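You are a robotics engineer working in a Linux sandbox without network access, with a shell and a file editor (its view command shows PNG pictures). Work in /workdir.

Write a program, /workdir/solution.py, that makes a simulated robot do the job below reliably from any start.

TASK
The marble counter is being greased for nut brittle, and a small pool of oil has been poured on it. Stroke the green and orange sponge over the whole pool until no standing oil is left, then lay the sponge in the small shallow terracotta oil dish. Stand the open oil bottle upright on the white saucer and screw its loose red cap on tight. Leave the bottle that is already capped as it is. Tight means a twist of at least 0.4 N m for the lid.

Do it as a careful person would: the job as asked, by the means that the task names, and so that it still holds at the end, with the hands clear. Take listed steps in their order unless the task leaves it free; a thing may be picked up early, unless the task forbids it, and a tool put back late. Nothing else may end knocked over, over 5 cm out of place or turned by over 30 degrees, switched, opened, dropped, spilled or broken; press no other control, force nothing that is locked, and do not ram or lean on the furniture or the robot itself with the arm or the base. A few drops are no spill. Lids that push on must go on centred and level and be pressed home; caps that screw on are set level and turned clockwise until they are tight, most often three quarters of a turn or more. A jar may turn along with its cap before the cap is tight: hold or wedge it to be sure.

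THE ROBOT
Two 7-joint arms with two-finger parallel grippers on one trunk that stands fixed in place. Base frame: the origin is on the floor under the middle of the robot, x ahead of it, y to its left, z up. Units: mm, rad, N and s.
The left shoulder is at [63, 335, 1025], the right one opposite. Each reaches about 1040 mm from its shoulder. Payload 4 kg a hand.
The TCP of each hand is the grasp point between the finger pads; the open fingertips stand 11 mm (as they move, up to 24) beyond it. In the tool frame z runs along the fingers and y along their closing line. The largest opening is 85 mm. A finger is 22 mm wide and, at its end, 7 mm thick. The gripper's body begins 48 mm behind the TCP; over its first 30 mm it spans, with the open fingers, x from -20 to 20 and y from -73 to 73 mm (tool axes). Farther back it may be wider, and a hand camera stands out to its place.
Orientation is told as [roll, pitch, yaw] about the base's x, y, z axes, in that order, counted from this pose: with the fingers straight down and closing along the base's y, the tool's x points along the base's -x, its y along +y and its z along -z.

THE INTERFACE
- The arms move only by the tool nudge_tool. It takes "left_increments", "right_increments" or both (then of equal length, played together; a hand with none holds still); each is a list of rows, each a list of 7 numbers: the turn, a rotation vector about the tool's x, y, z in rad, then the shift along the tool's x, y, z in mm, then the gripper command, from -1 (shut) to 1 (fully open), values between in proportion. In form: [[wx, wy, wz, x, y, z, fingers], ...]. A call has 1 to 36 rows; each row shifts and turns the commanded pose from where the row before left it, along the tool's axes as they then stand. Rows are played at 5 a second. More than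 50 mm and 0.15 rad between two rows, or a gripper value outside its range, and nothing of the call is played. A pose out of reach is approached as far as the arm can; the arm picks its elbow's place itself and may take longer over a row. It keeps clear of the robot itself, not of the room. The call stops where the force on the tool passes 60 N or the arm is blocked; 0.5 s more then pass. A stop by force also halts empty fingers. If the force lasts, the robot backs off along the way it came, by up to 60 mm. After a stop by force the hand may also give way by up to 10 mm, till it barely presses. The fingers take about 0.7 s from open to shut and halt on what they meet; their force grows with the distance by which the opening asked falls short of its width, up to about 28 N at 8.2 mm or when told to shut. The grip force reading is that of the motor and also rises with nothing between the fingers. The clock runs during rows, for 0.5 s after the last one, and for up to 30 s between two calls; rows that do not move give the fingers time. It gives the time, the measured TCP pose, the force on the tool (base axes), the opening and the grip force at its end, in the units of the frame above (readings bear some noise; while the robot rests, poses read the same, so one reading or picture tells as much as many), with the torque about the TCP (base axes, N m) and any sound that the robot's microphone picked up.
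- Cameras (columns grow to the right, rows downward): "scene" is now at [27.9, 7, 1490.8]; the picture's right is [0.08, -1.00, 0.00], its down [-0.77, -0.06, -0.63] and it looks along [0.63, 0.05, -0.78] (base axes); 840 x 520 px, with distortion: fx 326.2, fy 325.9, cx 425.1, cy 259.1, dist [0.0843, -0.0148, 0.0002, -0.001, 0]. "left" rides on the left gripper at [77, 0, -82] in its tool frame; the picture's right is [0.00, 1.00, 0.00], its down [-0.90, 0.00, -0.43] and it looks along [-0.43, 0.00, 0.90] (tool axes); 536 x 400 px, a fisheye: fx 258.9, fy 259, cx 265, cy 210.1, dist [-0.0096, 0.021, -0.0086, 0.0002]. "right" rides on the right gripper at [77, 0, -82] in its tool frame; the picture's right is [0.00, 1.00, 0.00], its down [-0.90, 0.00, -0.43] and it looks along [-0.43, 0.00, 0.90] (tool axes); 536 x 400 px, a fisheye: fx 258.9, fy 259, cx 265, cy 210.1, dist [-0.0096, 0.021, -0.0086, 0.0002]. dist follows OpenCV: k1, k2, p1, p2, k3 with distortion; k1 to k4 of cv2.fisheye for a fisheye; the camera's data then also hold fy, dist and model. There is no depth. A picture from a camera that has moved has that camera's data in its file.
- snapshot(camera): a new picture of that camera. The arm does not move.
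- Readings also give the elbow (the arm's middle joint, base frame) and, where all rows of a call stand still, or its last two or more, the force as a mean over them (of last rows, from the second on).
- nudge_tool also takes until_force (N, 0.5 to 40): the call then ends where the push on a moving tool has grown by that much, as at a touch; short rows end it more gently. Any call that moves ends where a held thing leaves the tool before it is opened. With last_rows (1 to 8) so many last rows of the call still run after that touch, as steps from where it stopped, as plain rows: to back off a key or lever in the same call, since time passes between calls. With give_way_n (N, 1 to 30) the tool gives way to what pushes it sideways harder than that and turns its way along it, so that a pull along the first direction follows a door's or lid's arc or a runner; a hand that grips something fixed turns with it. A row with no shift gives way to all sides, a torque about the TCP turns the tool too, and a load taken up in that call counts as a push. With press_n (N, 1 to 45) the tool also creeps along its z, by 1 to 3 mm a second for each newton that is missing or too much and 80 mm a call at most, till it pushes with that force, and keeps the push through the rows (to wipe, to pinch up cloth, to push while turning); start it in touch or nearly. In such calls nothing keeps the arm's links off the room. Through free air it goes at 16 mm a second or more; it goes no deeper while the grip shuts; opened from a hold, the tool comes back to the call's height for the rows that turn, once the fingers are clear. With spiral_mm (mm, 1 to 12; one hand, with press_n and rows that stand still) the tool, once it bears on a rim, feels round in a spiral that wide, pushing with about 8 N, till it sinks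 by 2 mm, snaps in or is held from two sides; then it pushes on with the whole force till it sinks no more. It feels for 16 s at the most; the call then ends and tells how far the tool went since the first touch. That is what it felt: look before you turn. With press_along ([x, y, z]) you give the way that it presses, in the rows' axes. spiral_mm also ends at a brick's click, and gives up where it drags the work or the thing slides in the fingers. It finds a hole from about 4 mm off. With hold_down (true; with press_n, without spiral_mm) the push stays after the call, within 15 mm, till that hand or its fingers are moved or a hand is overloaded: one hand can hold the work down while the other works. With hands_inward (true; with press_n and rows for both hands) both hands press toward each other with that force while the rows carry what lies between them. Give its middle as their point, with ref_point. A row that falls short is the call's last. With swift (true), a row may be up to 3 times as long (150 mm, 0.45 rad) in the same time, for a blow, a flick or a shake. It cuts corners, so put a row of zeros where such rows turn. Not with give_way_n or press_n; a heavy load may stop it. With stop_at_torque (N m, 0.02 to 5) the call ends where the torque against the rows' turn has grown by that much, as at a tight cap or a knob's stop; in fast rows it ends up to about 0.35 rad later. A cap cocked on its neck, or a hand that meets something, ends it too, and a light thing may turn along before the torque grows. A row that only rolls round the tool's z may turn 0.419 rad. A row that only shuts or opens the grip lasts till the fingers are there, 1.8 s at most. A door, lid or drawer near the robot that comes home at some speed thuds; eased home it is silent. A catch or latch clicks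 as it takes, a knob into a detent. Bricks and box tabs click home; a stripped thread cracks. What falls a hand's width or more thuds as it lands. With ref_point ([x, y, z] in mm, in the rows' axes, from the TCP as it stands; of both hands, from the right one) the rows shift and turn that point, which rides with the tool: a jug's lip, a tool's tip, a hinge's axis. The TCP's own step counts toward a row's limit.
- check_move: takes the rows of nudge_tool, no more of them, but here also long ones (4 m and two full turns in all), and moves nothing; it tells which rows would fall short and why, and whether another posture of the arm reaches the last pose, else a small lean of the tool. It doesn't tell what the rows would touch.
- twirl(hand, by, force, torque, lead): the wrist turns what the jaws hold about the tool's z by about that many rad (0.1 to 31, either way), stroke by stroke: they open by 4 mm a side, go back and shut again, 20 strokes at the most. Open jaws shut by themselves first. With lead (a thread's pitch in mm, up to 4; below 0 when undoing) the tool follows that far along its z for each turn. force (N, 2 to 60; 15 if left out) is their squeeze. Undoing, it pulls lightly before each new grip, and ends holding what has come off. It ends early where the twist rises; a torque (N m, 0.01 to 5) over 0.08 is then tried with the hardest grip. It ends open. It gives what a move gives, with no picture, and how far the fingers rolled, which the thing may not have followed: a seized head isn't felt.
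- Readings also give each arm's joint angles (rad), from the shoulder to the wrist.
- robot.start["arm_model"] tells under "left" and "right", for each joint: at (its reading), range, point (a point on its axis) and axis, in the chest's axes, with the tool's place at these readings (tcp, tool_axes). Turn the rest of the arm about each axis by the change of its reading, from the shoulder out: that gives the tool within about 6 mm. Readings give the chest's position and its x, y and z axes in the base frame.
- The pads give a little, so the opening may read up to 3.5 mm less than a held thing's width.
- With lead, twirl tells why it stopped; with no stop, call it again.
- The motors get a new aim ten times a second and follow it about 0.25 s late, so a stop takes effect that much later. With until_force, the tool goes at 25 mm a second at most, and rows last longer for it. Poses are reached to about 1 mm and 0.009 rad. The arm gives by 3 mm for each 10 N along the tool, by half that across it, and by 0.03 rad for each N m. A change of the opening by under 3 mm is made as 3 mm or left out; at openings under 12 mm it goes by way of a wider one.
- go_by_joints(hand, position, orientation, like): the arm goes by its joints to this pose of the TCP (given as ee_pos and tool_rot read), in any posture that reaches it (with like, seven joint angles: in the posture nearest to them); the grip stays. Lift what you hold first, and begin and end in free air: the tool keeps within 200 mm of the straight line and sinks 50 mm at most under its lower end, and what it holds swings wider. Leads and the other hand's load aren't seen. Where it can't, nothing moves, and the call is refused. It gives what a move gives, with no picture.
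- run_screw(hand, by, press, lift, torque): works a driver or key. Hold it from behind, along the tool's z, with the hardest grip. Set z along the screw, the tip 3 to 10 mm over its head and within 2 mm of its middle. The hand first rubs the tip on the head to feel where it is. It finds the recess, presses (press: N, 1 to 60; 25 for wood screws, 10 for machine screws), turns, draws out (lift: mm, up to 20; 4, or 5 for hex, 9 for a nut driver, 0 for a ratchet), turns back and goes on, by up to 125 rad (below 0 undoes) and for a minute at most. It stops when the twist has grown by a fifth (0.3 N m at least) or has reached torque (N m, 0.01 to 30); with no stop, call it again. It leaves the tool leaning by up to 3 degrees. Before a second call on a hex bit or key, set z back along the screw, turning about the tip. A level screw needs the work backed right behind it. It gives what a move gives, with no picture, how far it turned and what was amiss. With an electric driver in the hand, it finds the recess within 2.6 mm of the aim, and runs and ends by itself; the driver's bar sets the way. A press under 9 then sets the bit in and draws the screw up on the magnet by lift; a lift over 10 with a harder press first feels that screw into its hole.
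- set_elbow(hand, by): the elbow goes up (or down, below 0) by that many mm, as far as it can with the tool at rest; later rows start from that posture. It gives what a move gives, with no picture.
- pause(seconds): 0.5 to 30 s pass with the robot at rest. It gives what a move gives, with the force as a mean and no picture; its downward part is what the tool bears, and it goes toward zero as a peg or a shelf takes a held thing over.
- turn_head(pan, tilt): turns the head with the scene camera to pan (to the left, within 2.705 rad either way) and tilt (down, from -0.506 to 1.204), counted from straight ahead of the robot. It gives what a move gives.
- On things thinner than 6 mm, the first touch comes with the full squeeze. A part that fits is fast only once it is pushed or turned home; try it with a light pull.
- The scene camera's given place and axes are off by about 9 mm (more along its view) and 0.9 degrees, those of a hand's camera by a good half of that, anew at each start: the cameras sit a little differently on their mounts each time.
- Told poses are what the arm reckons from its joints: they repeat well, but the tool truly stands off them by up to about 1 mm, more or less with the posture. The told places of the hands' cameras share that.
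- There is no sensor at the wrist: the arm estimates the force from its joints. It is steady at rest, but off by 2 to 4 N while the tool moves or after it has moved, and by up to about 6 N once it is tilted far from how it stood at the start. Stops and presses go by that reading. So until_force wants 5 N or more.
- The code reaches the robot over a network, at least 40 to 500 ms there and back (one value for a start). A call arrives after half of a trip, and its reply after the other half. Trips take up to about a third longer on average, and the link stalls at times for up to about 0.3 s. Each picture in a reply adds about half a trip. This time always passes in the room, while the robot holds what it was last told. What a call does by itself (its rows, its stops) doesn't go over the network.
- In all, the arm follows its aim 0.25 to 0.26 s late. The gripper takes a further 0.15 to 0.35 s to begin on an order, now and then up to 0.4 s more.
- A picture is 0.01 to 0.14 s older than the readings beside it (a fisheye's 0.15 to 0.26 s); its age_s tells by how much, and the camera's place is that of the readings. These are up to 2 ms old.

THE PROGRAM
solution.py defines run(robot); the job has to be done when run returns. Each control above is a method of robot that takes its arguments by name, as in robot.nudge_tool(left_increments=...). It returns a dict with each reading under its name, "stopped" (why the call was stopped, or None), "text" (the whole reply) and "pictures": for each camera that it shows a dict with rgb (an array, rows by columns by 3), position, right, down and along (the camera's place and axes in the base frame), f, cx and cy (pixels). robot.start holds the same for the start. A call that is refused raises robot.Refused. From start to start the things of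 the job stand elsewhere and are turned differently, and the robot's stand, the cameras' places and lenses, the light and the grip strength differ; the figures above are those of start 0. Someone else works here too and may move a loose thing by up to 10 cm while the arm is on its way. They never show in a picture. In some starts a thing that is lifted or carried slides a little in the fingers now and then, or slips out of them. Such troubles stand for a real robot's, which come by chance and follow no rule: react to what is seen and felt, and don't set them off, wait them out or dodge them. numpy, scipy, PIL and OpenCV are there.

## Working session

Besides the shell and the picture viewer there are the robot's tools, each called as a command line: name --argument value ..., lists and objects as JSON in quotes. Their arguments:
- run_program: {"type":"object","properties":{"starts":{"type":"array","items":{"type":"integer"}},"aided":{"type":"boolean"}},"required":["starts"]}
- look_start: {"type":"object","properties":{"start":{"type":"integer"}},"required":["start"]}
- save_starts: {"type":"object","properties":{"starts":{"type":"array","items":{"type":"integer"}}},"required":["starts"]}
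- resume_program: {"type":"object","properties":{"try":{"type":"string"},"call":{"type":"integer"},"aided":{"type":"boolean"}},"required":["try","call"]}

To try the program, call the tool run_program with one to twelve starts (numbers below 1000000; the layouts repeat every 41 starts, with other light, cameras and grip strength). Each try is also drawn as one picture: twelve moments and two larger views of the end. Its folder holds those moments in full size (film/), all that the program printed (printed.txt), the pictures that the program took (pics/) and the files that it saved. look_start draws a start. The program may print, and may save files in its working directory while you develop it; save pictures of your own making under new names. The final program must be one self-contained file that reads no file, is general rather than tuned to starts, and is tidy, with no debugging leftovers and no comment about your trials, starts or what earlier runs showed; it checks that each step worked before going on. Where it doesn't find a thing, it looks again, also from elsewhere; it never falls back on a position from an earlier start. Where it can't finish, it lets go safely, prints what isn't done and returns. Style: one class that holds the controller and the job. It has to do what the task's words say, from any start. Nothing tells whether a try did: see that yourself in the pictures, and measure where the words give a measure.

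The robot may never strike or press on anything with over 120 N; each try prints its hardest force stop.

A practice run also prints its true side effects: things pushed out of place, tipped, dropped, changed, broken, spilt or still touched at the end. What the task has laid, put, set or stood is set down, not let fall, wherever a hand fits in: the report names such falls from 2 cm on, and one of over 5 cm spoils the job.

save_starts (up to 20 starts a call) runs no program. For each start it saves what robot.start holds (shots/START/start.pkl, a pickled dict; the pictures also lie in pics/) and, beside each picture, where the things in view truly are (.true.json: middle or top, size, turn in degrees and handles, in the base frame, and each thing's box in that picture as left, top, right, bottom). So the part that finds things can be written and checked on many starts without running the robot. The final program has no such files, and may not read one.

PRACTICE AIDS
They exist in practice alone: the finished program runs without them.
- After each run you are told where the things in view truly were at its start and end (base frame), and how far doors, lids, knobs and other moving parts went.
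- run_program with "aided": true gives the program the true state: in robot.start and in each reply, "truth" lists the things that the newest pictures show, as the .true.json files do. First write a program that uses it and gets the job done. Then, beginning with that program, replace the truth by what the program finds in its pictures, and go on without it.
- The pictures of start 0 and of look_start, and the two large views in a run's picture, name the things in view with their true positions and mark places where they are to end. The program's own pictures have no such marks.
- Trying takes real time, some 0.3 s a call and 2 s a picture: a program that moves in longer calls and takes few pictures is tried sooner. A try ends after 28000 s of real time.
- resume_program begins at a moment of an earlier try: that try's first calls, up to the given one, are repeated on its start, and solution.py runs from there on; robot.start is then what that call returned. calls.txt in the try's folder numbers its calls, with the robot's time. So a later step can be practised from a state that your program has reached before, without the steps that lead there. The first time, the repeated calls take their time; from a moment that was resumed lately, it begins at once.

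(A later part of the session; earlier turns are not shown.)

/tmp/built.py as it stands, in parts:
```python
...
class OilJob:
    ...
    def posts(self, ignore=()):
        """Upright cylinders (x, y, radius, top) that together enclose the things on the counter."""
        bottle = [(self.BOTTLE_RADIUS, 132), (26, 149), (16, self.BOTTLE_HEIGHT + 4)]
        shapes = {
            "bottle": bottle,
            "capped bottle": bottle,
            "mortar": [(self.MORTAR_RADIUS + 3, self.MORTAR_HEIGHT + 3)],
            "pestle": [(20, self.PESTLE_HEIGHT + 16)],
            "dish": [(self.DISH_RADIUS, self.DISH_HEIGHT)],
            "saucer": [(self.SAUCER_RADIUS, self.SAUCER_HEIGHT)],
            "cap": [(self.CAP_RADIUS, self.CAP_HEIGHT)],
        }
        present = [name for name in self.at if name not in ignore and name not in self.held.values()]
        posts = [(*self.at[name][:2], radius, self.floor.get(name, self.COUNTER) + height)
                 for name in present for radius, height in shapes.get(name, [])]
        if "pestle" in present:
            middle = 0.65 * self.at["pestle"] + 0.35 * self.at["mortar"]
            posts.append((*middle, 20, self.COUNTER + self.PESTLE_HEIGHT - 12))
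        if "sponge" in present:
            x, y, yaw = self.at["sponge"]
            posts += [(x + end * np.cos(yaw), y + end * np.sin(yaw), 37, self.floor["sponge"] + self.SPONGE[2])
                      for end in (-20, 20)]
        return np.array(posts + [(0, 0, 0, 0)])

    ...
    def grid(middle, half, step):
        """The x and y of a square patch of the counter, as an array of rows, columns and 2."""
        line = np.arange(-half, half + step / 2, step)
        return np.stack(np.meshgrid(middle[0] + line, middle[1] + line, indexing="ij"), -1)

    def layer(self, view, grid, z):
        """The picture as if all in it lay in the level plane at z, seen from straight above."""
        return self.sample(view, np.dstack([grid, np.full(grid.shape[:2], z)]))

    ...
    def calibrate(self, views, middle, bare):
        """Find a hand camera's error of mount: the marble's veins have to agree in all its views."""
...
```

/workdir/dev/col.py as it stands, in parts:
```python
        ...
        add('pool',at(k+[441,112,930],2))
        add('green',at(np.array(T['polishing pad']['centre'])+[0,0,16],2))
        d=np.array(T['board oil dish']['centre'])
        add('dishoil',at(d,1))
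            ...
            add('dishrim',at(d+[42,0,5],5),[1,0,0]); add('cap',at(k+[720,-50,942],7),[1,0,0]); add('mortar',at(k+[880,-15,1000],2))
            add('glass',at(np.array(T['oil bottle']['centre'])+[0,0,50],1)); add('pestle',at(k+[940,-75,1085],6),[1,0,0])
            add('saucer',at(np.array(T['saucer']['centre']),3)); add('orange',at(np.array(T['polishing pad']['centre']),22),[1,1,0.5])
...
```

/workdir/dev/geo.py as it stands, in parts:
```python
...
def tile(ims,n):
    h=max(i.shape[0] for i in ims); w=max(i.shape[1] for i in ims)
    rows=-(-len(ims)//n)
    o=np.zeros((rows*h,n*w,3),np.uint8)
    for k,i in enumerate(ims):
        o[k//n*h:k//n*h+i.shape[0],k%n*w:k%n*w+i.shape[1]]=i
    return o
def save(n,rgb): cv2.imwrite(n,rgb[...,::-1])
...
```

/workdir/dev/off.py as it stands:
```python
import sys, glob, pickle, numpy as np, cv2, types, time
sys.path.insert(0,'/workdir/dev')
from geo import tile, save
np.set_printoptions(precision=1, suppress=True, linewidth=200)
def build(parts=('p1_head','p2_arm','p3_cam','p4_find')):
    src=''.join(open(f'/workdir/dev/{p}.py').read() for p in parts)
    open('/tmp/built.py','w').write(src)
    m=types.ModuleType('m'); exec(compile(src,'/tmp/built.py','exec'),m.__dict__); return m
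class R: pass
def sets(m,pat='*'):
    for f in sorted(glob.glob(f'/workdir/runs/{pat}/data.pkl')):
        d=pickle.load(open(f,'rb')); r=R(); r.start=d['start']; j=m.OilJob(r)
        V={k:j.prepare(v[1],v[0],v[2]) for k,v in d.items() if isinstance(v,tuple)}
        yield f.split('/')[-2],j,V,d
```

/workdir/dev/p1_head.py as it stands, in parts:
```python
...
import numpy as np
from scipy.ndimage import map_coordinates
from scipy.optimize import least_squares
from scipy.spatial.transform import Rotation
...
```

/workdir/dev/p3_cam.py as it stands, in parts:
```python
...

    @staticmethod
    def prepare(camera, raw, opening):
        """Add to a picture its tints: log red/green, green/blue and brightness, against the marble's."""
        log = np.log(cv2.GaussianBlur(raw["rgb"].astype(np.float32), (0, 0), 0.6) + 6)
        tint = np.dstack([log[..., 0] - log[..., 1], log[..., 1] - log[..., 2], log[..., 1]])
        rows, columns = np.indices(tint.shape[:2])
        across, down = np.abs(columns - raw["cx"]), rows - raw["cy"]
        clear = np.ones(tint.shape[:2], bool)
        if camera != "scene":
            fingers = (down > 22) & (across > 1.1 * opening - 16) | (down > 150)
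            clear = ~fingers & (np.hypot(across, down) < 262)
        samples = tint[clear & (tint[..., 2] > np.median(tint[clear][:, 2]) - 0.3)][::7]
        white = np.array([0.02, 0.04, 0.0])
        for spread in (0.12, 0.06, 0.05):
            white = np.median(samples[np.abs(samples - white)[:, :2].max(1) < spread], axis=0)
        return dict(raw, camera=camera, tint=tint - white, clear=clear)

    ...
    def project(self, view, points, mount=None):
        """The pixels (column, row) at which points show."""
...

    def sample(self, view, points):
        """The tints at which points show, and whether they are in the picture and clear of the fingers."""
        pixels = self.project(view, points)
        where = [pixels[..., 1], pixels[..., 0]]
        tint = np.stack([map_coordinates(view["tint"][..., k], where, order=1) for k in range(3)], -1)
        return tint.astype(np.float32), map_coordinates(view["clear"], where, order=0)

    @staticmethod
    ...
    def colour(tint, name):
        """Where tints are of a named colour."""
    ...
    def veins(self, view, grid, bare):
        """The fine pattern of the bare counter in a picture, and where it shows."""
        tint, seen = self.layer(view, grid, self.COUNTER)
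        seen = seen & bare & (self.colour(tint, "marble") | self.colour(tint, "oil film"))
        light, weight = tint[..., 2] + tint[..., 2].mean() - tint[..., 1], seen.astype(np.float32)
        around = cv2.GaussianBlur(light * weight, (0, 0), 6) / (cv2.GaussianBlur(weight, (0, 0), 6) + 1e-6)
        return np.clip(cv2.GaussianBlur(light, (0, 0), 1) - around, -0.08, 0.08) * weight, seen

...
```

View /tmp/a.png

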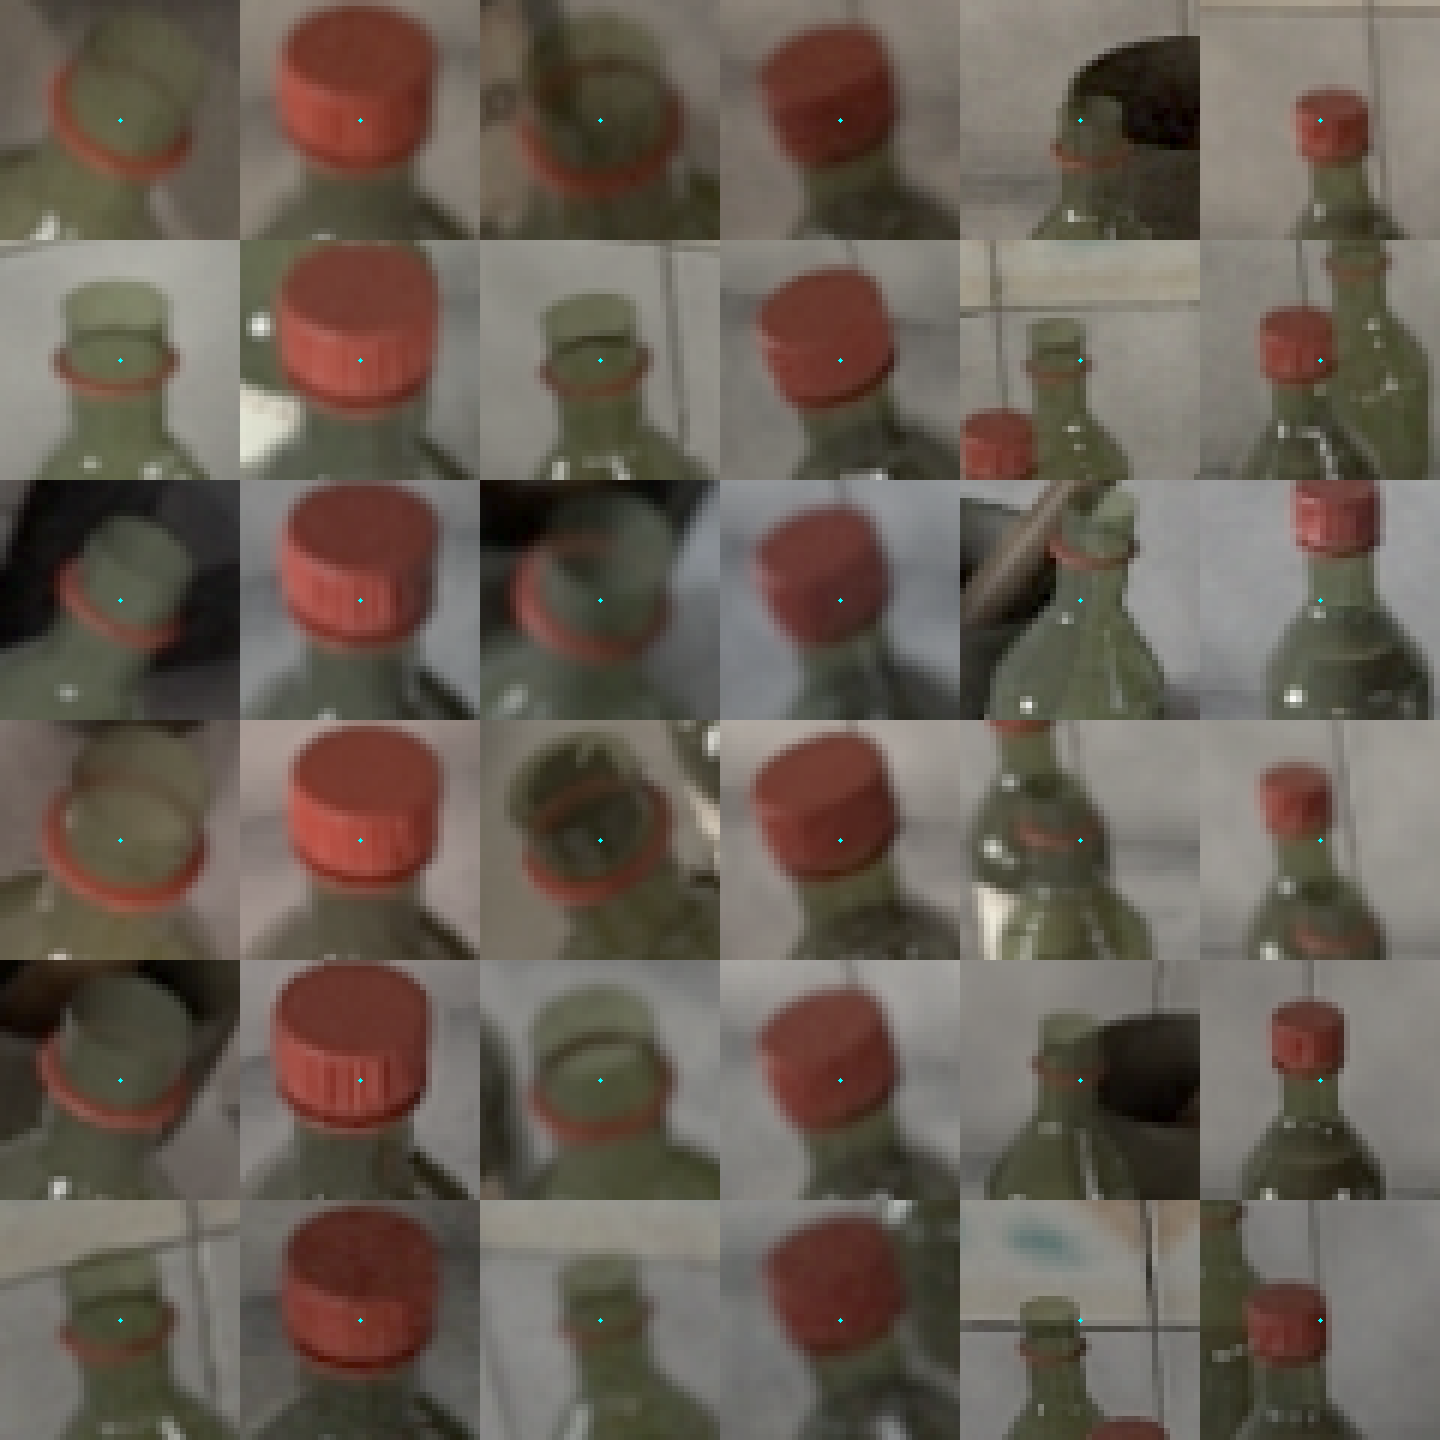

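```bash
cd /workdir/dev; cat > /tmp/t.py <<'E'
import sys; sys.path.insert(0,'/workdir/dev')
from off import *
m=build(('p1_head','p2_arm','p3_cam'))
ims=[]
for n,j,V,d in sets(m):
    T=d['truth']; P=d['P']
    S=np.array(T['saucer']['centre'])[:2]
    bare=lambda g:(np.linalg.norm(g-S,axis=-1)>90)&(g[...,1]<P[1]+85)&(g[...,0]>P[0]-90)&(g[...,1]>P[1]-205)
    for h in('left','right'):
        ok=j.calibrate([V[f'{h}{k}'] for k in range(4)],P+[45,-15],bare)
    for k in('scene','left0','left1','left3','right0','right2','right3'):
        g=j.grid(S,105,1.0); t,s=j.layer(V[k],g,947)
        im=np.clip(150+t[...,2]*220,0,255).astype(np.uint8)*s
        im=np.dstack([im]*3)
        for a in np.linspace(0,6.28,9): cv2.circle(im,(int(round(105+68*np.cos(a))),int(round(105+68*np.sin(a)))),1,(255,0,0),-1)
        ims.append(im[::-1,::-1])
save('/tmp/a.png',tile(ims,7))
E
python3 /tmp/t.py
```

```text
(no output)
```

View /tmp/a.png

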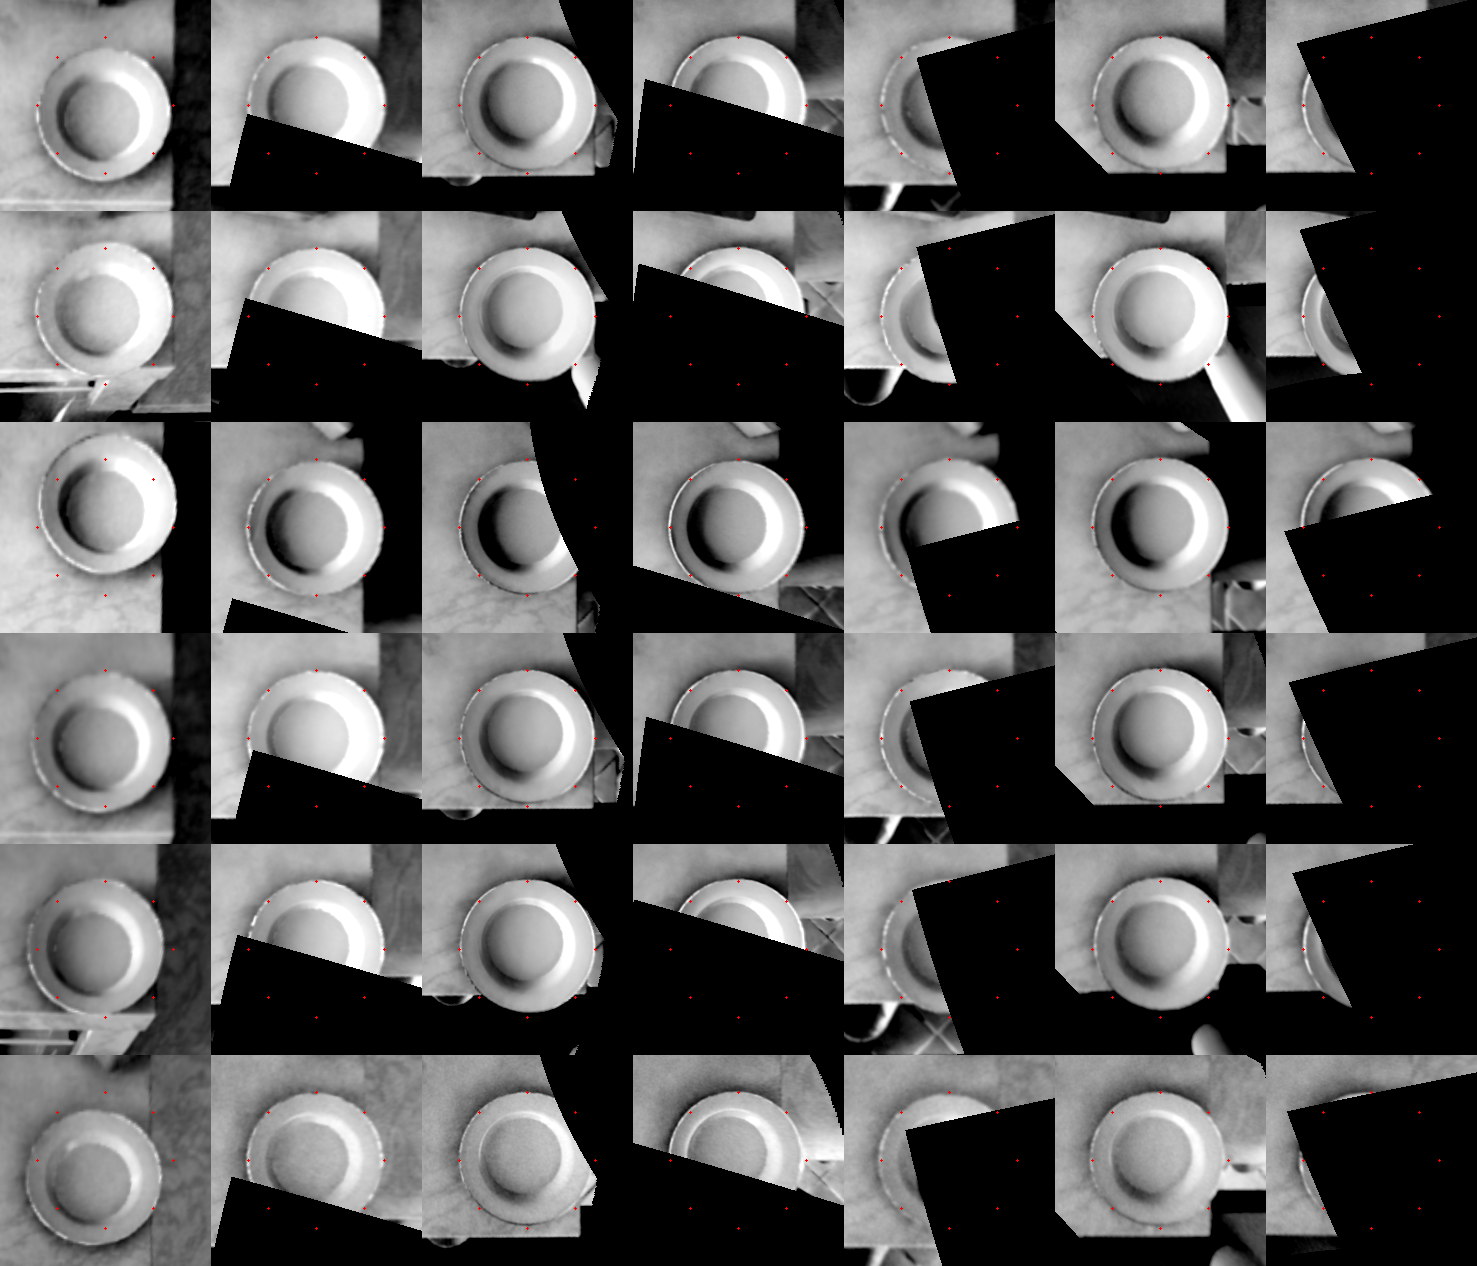

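```bash
cd /workdir/dev; python3 - <<'E'
import re
s=open('p3_cam.py').read()
old=s[s.index("    def sample(self"):s.index("    @staticmethod\n    def grid")]
new='''    def sample(self, view, points):
        """The tints at which rows and columns of points show, and whether they are in clear view."""
        pixels = self.project(view, points).astype(np.float32)
        seen = cv2.remap(view["clear"].astype(np.uint8), pixels, None, cv2.INTER_NEAREST)
        return cv2.remap(view["tint"], pixels, None, cv2.INTER_LINEAR, borderMode=cv2.BORDER_REPLICATE), seen > 0

'''
s=s.replace(old,new)
s=s.replace("return dict(raw, camera=camera, tint=tint - white, clear=clear)","return dict(raw, camera=camera, tint=np.float32(tint - white), clear=clear)")
s=s.replace("light, weight = tint[..., 2] + tint[..., 2].mean() - tint[..., 1], seen.astype(np.float32)","light, weight = tint[..., 2], seen.astype(np.float32)")
s=s.replace('''(self.colour(tint, "marble") | self.colour(tint, "oil film"))''','''self.colour(tint, "marble")''')
open('p3_cam.py','w').write(s)
s=open('p1_head.py').read()
s=s.replace("from scipy.ndimage import map_coordinates\n","")
open('p1_head.py','w').write(s)
E
cat > p4_find.py <<'E'

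    # ------------------------------------------------------------------ finding things

    @staticmethod
    def spread(field, grid, radius, weights):
        """For each cell, the mean of a field about it, with weights by distance and bearing."""
        step = grid[1, 0, 0] - grid[0, 0, 0]
        line = np.arange(-int(radius / step) - 2, int(radius / step) + 3) * step
        x, y = np.meshgrid(line, line, indexing="ij")
        kernel = weights(np.hypot(x, y), np.arctan2(y, x), step)
        return cv2.filter2D(np.float32(field), -1, np.float32(kernel / np.abs(kernel).sum()),
                            borderType=cv2.BORDER_CONSTANT)

    def cover(self, view, grid, height, colours, radius, inner=0.0):
        """For each cell, the share of a level disc or ring about it that shows in one of the colours."""
        tint, seen = self.layer(view, grid, self.COUNTER + height)
        mask = seen & np.any([self.colour(tint, name) for name in colours], axis=0)
        return self.spread(mask, grid, radius, lambda r, _, step: (r >= inner) * ((radius - r) / step + 0.5).clip(0, 1))

    def rim(self, view, grid, height, channel, radius, contrast):
        """For each cell, the share of a level circle about it along which a tint falls outward."""
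        tint, seen = self.layer(view, grid, self.COUNTER + height)
        step = grid[1, 0, 0] - grid[0, 0, 0]
        slopes = np.array(np.gradient(cv2.GaussianBlur(tint[..., channel], (0, 0), 1.2 / step), step))
        slopes *= seen / np.hypot(np.hypot(*slopes), contrast)
        parts = [self.spread(slope, grid, radius + 4, lambda r, a, _: -part(a) * np.exp(-((r - radius) / 1.8) ** 2))
                 for slope, part in zip(slopes, (np.cos, np.sin))]
        return sum(parts) * 2 / np.pi

    def collar(self, view, grid, height):
        """For each cell, how clearly a thin red ring about it shows on the side that faces the camera."""
        tint, seen = self.layer(view, grid, self.COUNTER + height)
        toward = np.arctan2(*(view["position"][:2] - grid.mean((0, 1)))[::-1])
        red = tint[..., 0].clip(-0.1, 1) * seen
        sides = []
        for middle in toward + np.array([-1.1, 0, 1.1]):
            inside, on, outside = (
                self.spread(red, grid, radius + 4,
                            lambda r, a, _: (np.cos(a - middle) > 0.8) * np.exp(-((r - radius) / 1.6) ** 2))
                for radius in self.RING_RADIUS + np.array([-7, 0, 7]))
            sides.append((on - np.maximum(inside, outside)).clip(0))
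        return np.sqrt(sides).mean(0) ** 2

    def likeness(self, name, view, grid):
        """For each cell, how well the picture fits the thing standing there: 1 for a clear fit."""
        floor = self.floor.get(name, self.COUNTER) - self.COUNTER

        def cover(height, radius, *colours, inner=0.0):
            return self.cover(view, grid, floor + height, colours, radius, inner)

        def red_cap(base):
            ends = cover(base, self.CAP_RADIUS, "red") + cover(base + self.CAP_HEIGHT, self.CAP_RADIUS, "red")
            return ends / 2 - 2 * cover(base + self.CAP_HEIGHT / 2, 42, "red", inner=34)

        def neck():
            return (cover(self.RING_HEIGHT - 22, 10, "glass") + cover(self.RING_HEIGHT - 45, 18, "glass")).clip(0, 1)

        if name == "pool":
            return cover(0, 24, "oil film") * (1.3 * cover(0, 62, "marble", inner=46)).clip(0, 1)
        if name == "saucer":
            white = (1.5 * cover(self.SAUCER_HEIGHT, self.SAUCER_RADIUS, "marble")).clip(0, 1)
            return 1.4 * self.rim(view, grid, self.SAUCER_HEIGHT, 2, self.SAUCER_RADIUS - 0.5, 0.012) * white
        if name == "dish":
            filled = (1.5 * cover(self.DISH_HEIGHT, self.DISH_RADIUS, "terracotta", "deep oil")).clip(0, 1)
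            return 1.2 * self.rim(view, grid, self.DISH_HEIGHT, 0, self.DISH_RADIUS, 0.03) * filled
        if name == "cap":
            return red_cap(0)
        if name == "capped bottle":
            return red_cap(self.RING_HEIGHT + 2) * neck()
        if name == "bottle":
            return np.sqrt(2.5 * self.collar(view, grid, floor + self.RING_HEIGHT)) * neck()
        bowl = cover(self.MORTAR_HEIGHT, self.MORTAR_RADIUS, "dark", "brown") + cover(70, 50, "dark") + cover(8, 32, "dark")
        return bowl / 3 - 0.7 * cover(85, 125, "dark", inner=105)

    def find(self, name, views, middle, within):
        """The place of a thing that is within some distance of a point, or None if it doesn't show."""
        if name == "sponge":
            return self.find_sponge(views, middle, within)
        for step in (2.0, 1.0):
            grid = self.grid(middle, within + (130 if name == "mortar" else 75), step)
            scores = np.array([self.likeness(name, view, grid) for view in views])
            scores *= np.abs(grid - middle[:2]).max(-1) <= within
            total = scores.clip(0).sum(0)
            i, j = np.unravel_index(total.argmax(), total.shape)
            self.dbg = scores[:, i, j]
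            if scores[:, i, j].max() < 0.5:
                return None
            weights = (total - 0.92 * total[i, j]).clip(0) * (np.linalg.norm(grid - grid[i, j], axis=-1) < 16)
            middle, within = np.tensordot(weights, grid, 2) / weights.sum(), 14
        return middle

    def find_sponge(self, views, middle, within):
        """The middle and the heading of the sponge's green face, or None if it doesn't show whole."""
        grid, fits = self.grid(middle, within + 60, 1.0), []
        for view in views:
            tint, seen = self.layer(view, grid, self.floor["sponge"] + self.SPONGE[2] - 2)
            green = cv2.morphologyEx(np.uint8(seen & self.colour(tint, "green")), cv2.MORPH_OPEN, np.ones((5, 5)))
            for outline in cv2.findContours(green, cv2.RETR_EXTERNAL, cv2.CHAIN_APPROX_NONE)[0]:
                corners = cv2.boxPoints(cv2.minAreaRect(outline))[:, ::-1] + grid[0, 0]
                long, short = sorted(np.diff(corners[:3], axis=0), key=np.linalg.norm, reverse=True)
                size = np.linalg.norm([long, short], axis=1)
                misfit = np.abs(size - self.SPONGE[:2]).max() + 30 * (1 - cv2.contourArea(outline) / (size.prod() + 1))
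                fits.append((misfit, *corners.mean(0), np.arctan2(long[1], long[0])))
        self.dbg = np.array([min(fits)[0]] if fits else [99])
        return np.array(min(fits)[1:]) if fits and min(fits)[0] < 13 else None

    def find_pestle(self, views):
        """Where the end of the pestle stands out of the mortar."""
        bearings = np.linspace(-np.pi, np.pi, 72, endpoint=False)
        ways = np.stack([np.cos(bearings), np.sin(bearings), 0 * bearings], -1)
        foot = np.r_[self.at["mortar"], self.COUNTER + 55]
        ends = foot + ways * self.PESTLE_REACH + [0, 0, self.PESTLE_HEIGHT - 55]
        points = np.linspace(0.55 * ends + 0.45 * foot, ends, 12, axis=1)
        shares = [self.colour(self.sample(view, points)[0], "brown").mean(1) for view in views]
        score = cv2.GaussianBlur(np.tile(np.mean(shares, axis=0), 3), (1, 9), 2).ravel()[72:144]
        self.dbg = np.array([score.max()])
        return ends[score.argmax(), :2] if score.max() > 0.3 else None
E
cat > /tmp/t.py <<'E'
import sys; sys.path.insert(0,'/workdir/dev')
from off import *
m=build()
N={'pool':None,'sponge':'polishing pad','dish':'board oil dish','saucer':'saucer','cap':'lid','bottle':'oil bottle','capped bottle':'vinegar bottle','mortar':'stone mortar'}
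def f(j,name,views,mid,w,tr):
    t=time.time(); p=j.find(name,views,np.array(mid,float),w)
    return ('None' if p is None else '%5.1f,%5.1f'%tuple(p[:2]-tr))+'('+' '.join('%.2f'%x for x in j.dbg)+')'
for n,j,V,d in sets(m):
    T=d['truth']; P=d['P']; print(n)
    S=np.array(T['saucer']['centre'])[:2]
    tr={k:(P if v is None else np.array(T[v]['centre'][:2])) for k,v in N.items()}
    pre={k:f(j,k,[V['leftfar'],V['rightfar']],[780,0],300,tr[k]) for k in('bottle','capped bottle','mortar')}
    bare=lambda g:(np.linalg.norm(g-S,axis=-1)>90)&(g[...,1]<P[1]+85)&(g[...,0]>P[0]-90)&(g[...,1]>P[1]-205)
    for h in('left','right'):
        ok=j.calibrate([V[f'{h}{k}'] for k in range(4)],P+[45,-15],bare); print(h,ok,j.mount[h])
    for k in N:
        far=k in pre
        out=[f(j,k,[V['scene']],[780,0] if far else [560,0],300 if far else 350,tr[k])]
        if far: out+=[pre[k]]+[f(j,k,[V[v] for v in vs],[780,0],300,tr[k]) for vs in(['leftfar'],['rightfar'],['leftfar','rightfar'])]
        else: out+=[f(j,k,[V[f'{h}{q}'] for q in range(4)],tr[k],60,tr[k]) for h in('left','right')]
        print('  %-13s'%k,' | '.join(out))
    j.at['mortar']=j.find('mortar',[V['leftfar'],V['rightfar']],np.array([780,0.]),300)
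    print('  pestle',j.find_pestle([V['leftfar'],V['rightfar']])-tr['mortar'],j.dbg)
E
time python3 /tmp/t.py
```

```text
012_start0
left True [ 0.4  0.7  3.4 -0.1 -1.6 -2.1]
right True [ 0.9 -3.1 -1.1  1.3  1.3 -4.5]
  pool            2.4, -2.4(0.95) |   6.6, -0.9(0.97 0.99 0.99 0.99) |   6.7, -1.3(0.98 0.99 0.98 0.99)
  sponge        -11.5, -1.0(3.35) |   0.5, -0.2(4.45) |  -0.3, -0.2(3.93)
  dish          -18.3, -7.9(0.91) |  -2.0, -0.5(1.01 0.92 0.68 0.17) |  -3.3, -1.1(1.01 1.03 1.03 0.02)
  saucer         -8.4,  2.6(0.80) |   2.1,  1.1(0.65 0.61 0.42 0.47) |   0.5,  2.5(0.31 0.95 0.71 0.04)
  cap           -15.3, -1.9(0.71) |   1.2,  1.9(0.80 0.11 0.87 0.00) |   0.3,  1.4(0.79 0.00 0.00 0.00)
  bottle        -19.3, -5.3(0.60) |  -1.0, -5.2(0.92 0.47) |   1.3, -1.6(1.12) |   0.2, -0.1(1.07) |   0.8, -0.9(1.10 1.05)
  capped bottle -29.4, -9.3(0.50) |  -1.7, -2.4(0.91 0.72) |  -0.7,  1.1(0.90) |  -2.1, -1.7(0.76) |  -0.7,  0.5(0.90 0.76)
  mortar        -30.5, -7.6(0.77) | -13.5, -6.8(0.71 0.71) |  -7.7, -3.7(0.72) |  -9.0, -3.0(0.73) |  -8.3, -3.3(0.72 0.73)
  pestle [ 22.5 -87.9] [0.7]
012_start1
left True [-5.7  4.1  7.7  1.   1.9  0. ]
right True [  1.2  -4.  -14.2  -0.8   0.    0.2]
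  pool           11.9, -0.7(0.93) |   6.7, -0.8(0.96 0.99 0.98 0.99) |   6.1, -0.7(0.96 0.98 0.98 0.99)
  sponge          6.3,  2.5(5.05) |   0.4, -0.3(5.09) |  -0.7, -0.4(4.66)
  dish           -2.6,  2.2(0.93) |  -2.2,  0.7(1.03 1.07 0.68 0.00) |  -3.5,  0.2(1.05 1.05 1.04 0.01)
  saucer          5.8,  2.6(0.89) |   1.5,  1.6(0.49 0.94 0.80 0.22) |   1.0,  2.3(0.26 0.83 0.99 0.06)
  cap             8.3,  3.6(0.71) |   0.9,  1.3(0.80 0.00 0.86 0.00) |  -1.1,  1.2(0.82 0.00 0.00 0.00)
  bottle        None(0.47) |   9.3, -4.7(0.88 0.06) |   1.7,  0.4(0.88) |  -1.4,  0.6(0.76) |   0.5,  0.4(0.83 0.67)
  capped bottle  -7.1,  8.7(0.67) |  -2.0, -4.0(0.83 0.65) |  -0.9,  0.9(0.94) |  -2.6, -0.6(0.85) |  -1.5,  0.5(0.94 0.84)
  mortar          9.4,  7.2(0.71) |  -9.6,  0.8(0.76 0.71) |  -4.3,  2.2(0.78) |  -9.3, -1.5(0.74) |  -6.4,  0.6(0.78 0.74)
  pestle [ 16.9 -86.4] [0.7]
012_start17
left True [-1.5  0.4  2.3  0.5 -0.7  0.1]
right True [ -1.5  -3.4 -18.6  -1.5   2.   -2.9]
  pool           36.2, -0.3(0.98) |   7.3, -0.1(0.98 0.99 0.99 0.99) |   6.4, -0.3(0.98 0.99 0.99 0.99)
  sponge         29.7, -5.5(7.69) |  -0.8, -0.7(7.40) |   3.1,  0.8(6.07)
  dish           27.5, -4.3(0.84) |  -0.9, -2.2(1.05 1.06 1.06 0.05) |  -0.7,  1.4(1.02 1.06 1.07 0.18)
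  saucer         21.0, -1.5(0.74) |  -0.6,  3.0(1.06 0.21 0.08 0.74) |   2.3,  3.7(0.46 0.85 0.48 0.26)
  cap            33.7, -5.6(0.79) |  -0.8, -0.5(0.83 0.12 0.90 0.00) |   3.3,  2.8(0.80 0.00 0.00 0.00)
  bottle         43.4, -8.5(0.60) |  -3.7,  0.1(0.91 0.15) |  -0.1, -0.4(0.97) |   1.5,  1.8(1.06) |   0.7,  0.6(0.89 1.02)
  capped bottle  50.1, -3.5(0.61) |  -1.5, -2.5(0.92 0.63) |   0.4,  0.7(0.91) |  -2.4,  1.7(0.74) |  -0.9,  1.4(0.91 0.73)
  mortar         69.5, -1.1(0.71) | -14.4, -0.9(0.73 0.53) | -11.4, -7.0(0.76) |  10.6, 23.5(0.70) |  -9.1,  4.3(0.71 0.60)
  pestle [ 14.2 -82.7] [0.7]
012_start6
left True [-2.   3.  -5.7  0.4  1.2 -0.7]
right True [-3.2 -0.5 10.8 -1.8  0.2 -1.7]
  pool            6.2,  7.0(0.98) |   6.8, -1.2(0.97 0.99 0.99 1.00) |   7.6, -0.3(0.99 0.99 0.99 1.00)
  sponge          3.6,  4.0(5.53) |   0.1, -0.2(5.41) |   1.2,  0.8(5.33)
  dish           -2.3,  4.8(0.88) |  -0.7, -1.5(1.06 0.85 1.05 1.05) |   0.1, -0.3(1.06 1.08 1.05 0.74)
  saucer         -6.6,  5.6(0.85) |   1.1,  1.3(0.73 0.60 0.36 0.52) |   1.5,  2.8(0.30 0.72 0.69 0.01)
  cap             8.1,  5.3(0.66) |  -1.1,  1.2(0.76 0.27 0.85 0.00) |   1.4,  0.9(0.78 0.00 0.00 0.00)
  bottle         14.6, 10.4(0.56) |   3.4, -1.2(1.18 0.00) |   0.6, -1.8(1.19) |   2.0,  1.9(1.06) |   1.3, -0.0(1.14 0.84)
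  capped bottle  16.3, 11.0(0.52) |   6.4,  2.6(0.67 0.76) |  -0.9, -0.5(0.92) |   1.3,  1.7(0.80) |  -0.4, -0.1(0.92 0.79)
  mortar          2.8,  6.8(0.79) |  -3.4, -3.2(0.76 0.80) |  -6.7, -6.2(0.76) |  -6.0,  1.2(0.83) |  -7.1, -2.5(0.76 0.82)
  pestle [ 23.7 -87.1] [0.7]
012_start8
left True [ 1.   2.   3.9 -1.1 -2.1 -1.7]
right True [ 0.2  1.8 -3.5 -3.1  1.7 -1.1]
  pool           14.8,  8.5(0.98) |   7.3, -0.3(0.98 0.99 0.99 1.00) |   8.0, -2.0(0.98 0.99 0.99 0.99)
  sponge          6.0,  6.9(6.11) |   2.1,  0.6(5.81) |   3.1, -0.6(4.40)
  dish            1.6,  6.5(0.85) |   0.2,  1.6(1.02 1.08 1.01 0.00) |  -0.3,  1.7(1.02 0.87 0.26 0.06)
  saucer          0.9, 10.8(0.87) |   2.9,  0.6(0.52 0.89 0.81 0.24) |   4.1,  0.2(0.24 0.86 1.00 0.05)
  cap             7.1,  7.1(0.78) |   2.6,  2.1(0.85 0.06 0.90 0.00) |   3.4,  1.9(0.81 0.01 0.00 0.00)
  bottle         15.1,  2.4(0.56) |   6.5, -7.1(1.15 0.13) |   2.6, -0.1(1.16) |  -0.4, -0.5(0.98) |   1.3, -0.4(1.11 0.89)
  capped bottle  15.2,  5.6(0.63) |   4.4, -0.5(0.92 0.69) |   0.6,  1.7(0.95) |  -3.2, -1.8(0.76) |  -0.1,  1.2(0.94 0.75)
  mortar         -5.9,  0.1(0.78) |  16.0, -4.4(0.54 0.75) |  36.6, -6.2(0.62) |  -6.8, -1.3(0.81) |   7.8, -1.1(0.53 0.77)
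  pestle [ 23.4 -89.8] [0.7]
012_start9
left True [-3.5  0.1  2.8 -1.6 -2.  -1.5]
right True [ 4.   0.  -2.8 -0.4  0.5  3.8]
  pool           -8.0, 10.8(0.98) |   6.6, -0.6(0.98 0.99 0.99 1.00) |   7.2,  0.6(0.98 0.99 0.98 0.99)
  sponge        -17.0, 12.2(3.64) |   0.2,  1.7(5.88) |  -1.1,  1.2(4.31)
  dish          -23.4, 10.0(0.99) |  -2.5,  0.6(1.04 1.06 1.00 0.04) |  -2.1, -0.4(1.01 1.06 1.03 0.04)
  saucer        -17.4, 11.8(1.21) |   2.2,  1.7(0.75 0.32 0.14 0.56) |   1.4,  3.6(0.32 0.48 0.54 0.01)
  cap           -20.1, 12.7(0.77) |  -1.0,  3.1(0.80 0.18 0.86 0.00) |  -1.8,  0.7(0.76 0.00 0.00 0.00)
  bottle        None(0.45) |   4.7, -8.5(0.85 0.03) |  -0.7,  0.7(0.86) | None(0.48) |   0.7,  1.1(0.83 0.28)
  capped bottle -25.3,  9.4(0.64) |  -3.3, -3.4(0.81 0.69) |  -1.5,  0.9(0.95) |   2.0, -0.2(0.78) |   0.3, -0.0(0.93 0.77)
  mortar        -25.2, 11.8(0.78) |  -6.0, -2.4(0.68 0.80) |  -6.1, -0.2(0.74) |  -5.6, -0.7(0.83) |  -5.8, -0.6(0.74 0.83)
  pestle [ 17.5 -87.5] [0.7]
real	0m29.532s
user	0m28.698s
sys	0m1.024s
```

```bash
cd /workdir/dev; cat > /tmp/t.py <<'E'
import sys; sys.path.insert(0,'/workdir/dev')
from off import *
m=build()
N={'pool':None,'dish':'board oil dish','saucer':'saucer','cap':'lid','bottle':'oil bottle','capped bottle':'vinegar bottle','mortar':'stone mortar'}
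ims=[]; F={}
for n,j,V,d in sets(m):
    T=d['truth']; P=d['P']
    S=np.array(T['saucer']['centre'])[:2]
    tr={k:(P if v is None else np.array(T[v]['centre'][:2])) for k,v in N.items()}
    bare=lambda g:(np.linalg.norm(g-S,axis=-1)>90)&(g[...,1]<P[1]+85)&(g[...,0]>P[0]-90)&(g[...,1]>P[1]-205)
    for h in('left','right'):
        ok=j.calibrate([V[f'{h}{k}'] for k in range(4)],P+[45,-15],bare)
    g=j.grid([650,0],470,2.0)
    for k in N:
        for v in ('scene','leftfar','rightfar','left0','right0','right2'):
            s=j.likeness(k,V[v],g)*(np.linalg.norm(g-tr[k],axis=-1)>(90 if v=='scene' else 60))
            i=np.unravel_index(s.argmax(),s.shape); F.setdefault(k,[]).append((round(float(s.max()),2),n[9:],v,g[i].astype(int).tolist()))
    for v in('leftfar','rightfar','scene'):
        c=np.r_[tr['mortar'],1000]; u=j.project(V[v],c).astype(int); w=70
        rgb=(255*(V[v]['rgb']/255.)**0.6).astype(np.uint8)
        for z,r in((1046,62),(1000,50),(938,32)):
            a=np.linspace(0,6.28,40); q=j.project(V[v],np.c_[tr['mortar'][0]+r*np.cos(a),tr['mortar'][1]+r*np.sin(a),z+0*a]).round().astype(int); rgb[q[:,1],q[:,0]]=(0,255,255)
        mk=np.dstack([j.colour(V[v]['tint'],'brown'),j.colour(V[v]['tint'],'dark'),j.colour(V[v]['tint'],'dark')]).astype(np.uint8)*255
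        for im in(rgb,mk): ims.append(cv2.resize(cv2.getRectSubPix(im,(2*w,2*w),tuple(u.astype(float))),None,fx=1.7,fy=1.7))
for k in F: print(k,sorted(F[k])[::-1][:4])
save('/tmp/a.png',tile(ims,6))
E
time python3 /tmp/t.py
```

```text
pool [(0.69, '1', 'leftfar', [1022, -50]), (0.67, '8', 'scene', [256, -114]), (0.61, '0', 'scene', [520, 228]), (0.6, '8', 'rightfar', [984, 64])]
dish [(0.23, '1', 'leftfar', [914, -50]), (0.2, '9', 'rightfar', [978, 236]), (0.2, '6', 'rightfar', [1028, 294]), (0.2, '1', 'rightfar', [886, 206])]
saucer [(0.81, '17', 'rightfar', [936, 42]), (0.8, '6', 'rightfar', [934, 94]), (0.77, '17', 'left0', [746, -8]), (0.76, '8', 'leftfar', [724, 44])]
cap [(0.98, '9', 'scene', [1106, 142]), (0.83, '1', 'scene', [1062, 66]), (0.64, '17', 'rightfar', [1020, 264]), (0.6, '8', 'rightfar', [1014, 200])]
bottle [(0.74, '17', 'right2', [596, 0]), (0.6, '1', 'right2', [500, -52]), (0.56, '8', 'rightfar', [650, -120]), (0.54, '9', 'right2', [538, 2])]
capped bottle [(0.13, '17', 'right0', [558, -16]), (0.1, '17', 'left0', [550, 6]), (0.08, '6', 'leftfar', [732, 116]), (0.07, '6', 'scene', [518, -34])]
mortar [(0.77, '17', 'right0', [518, 178]), (0.75, '17', 'left0', [528, 186]), (0.69, '17', 'leftfar', [656, 202]), (0.64, '17', 'scene', [1016, -68])]
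real	0m28.806s
user	0m27.783s
sys	0m1.455s
```

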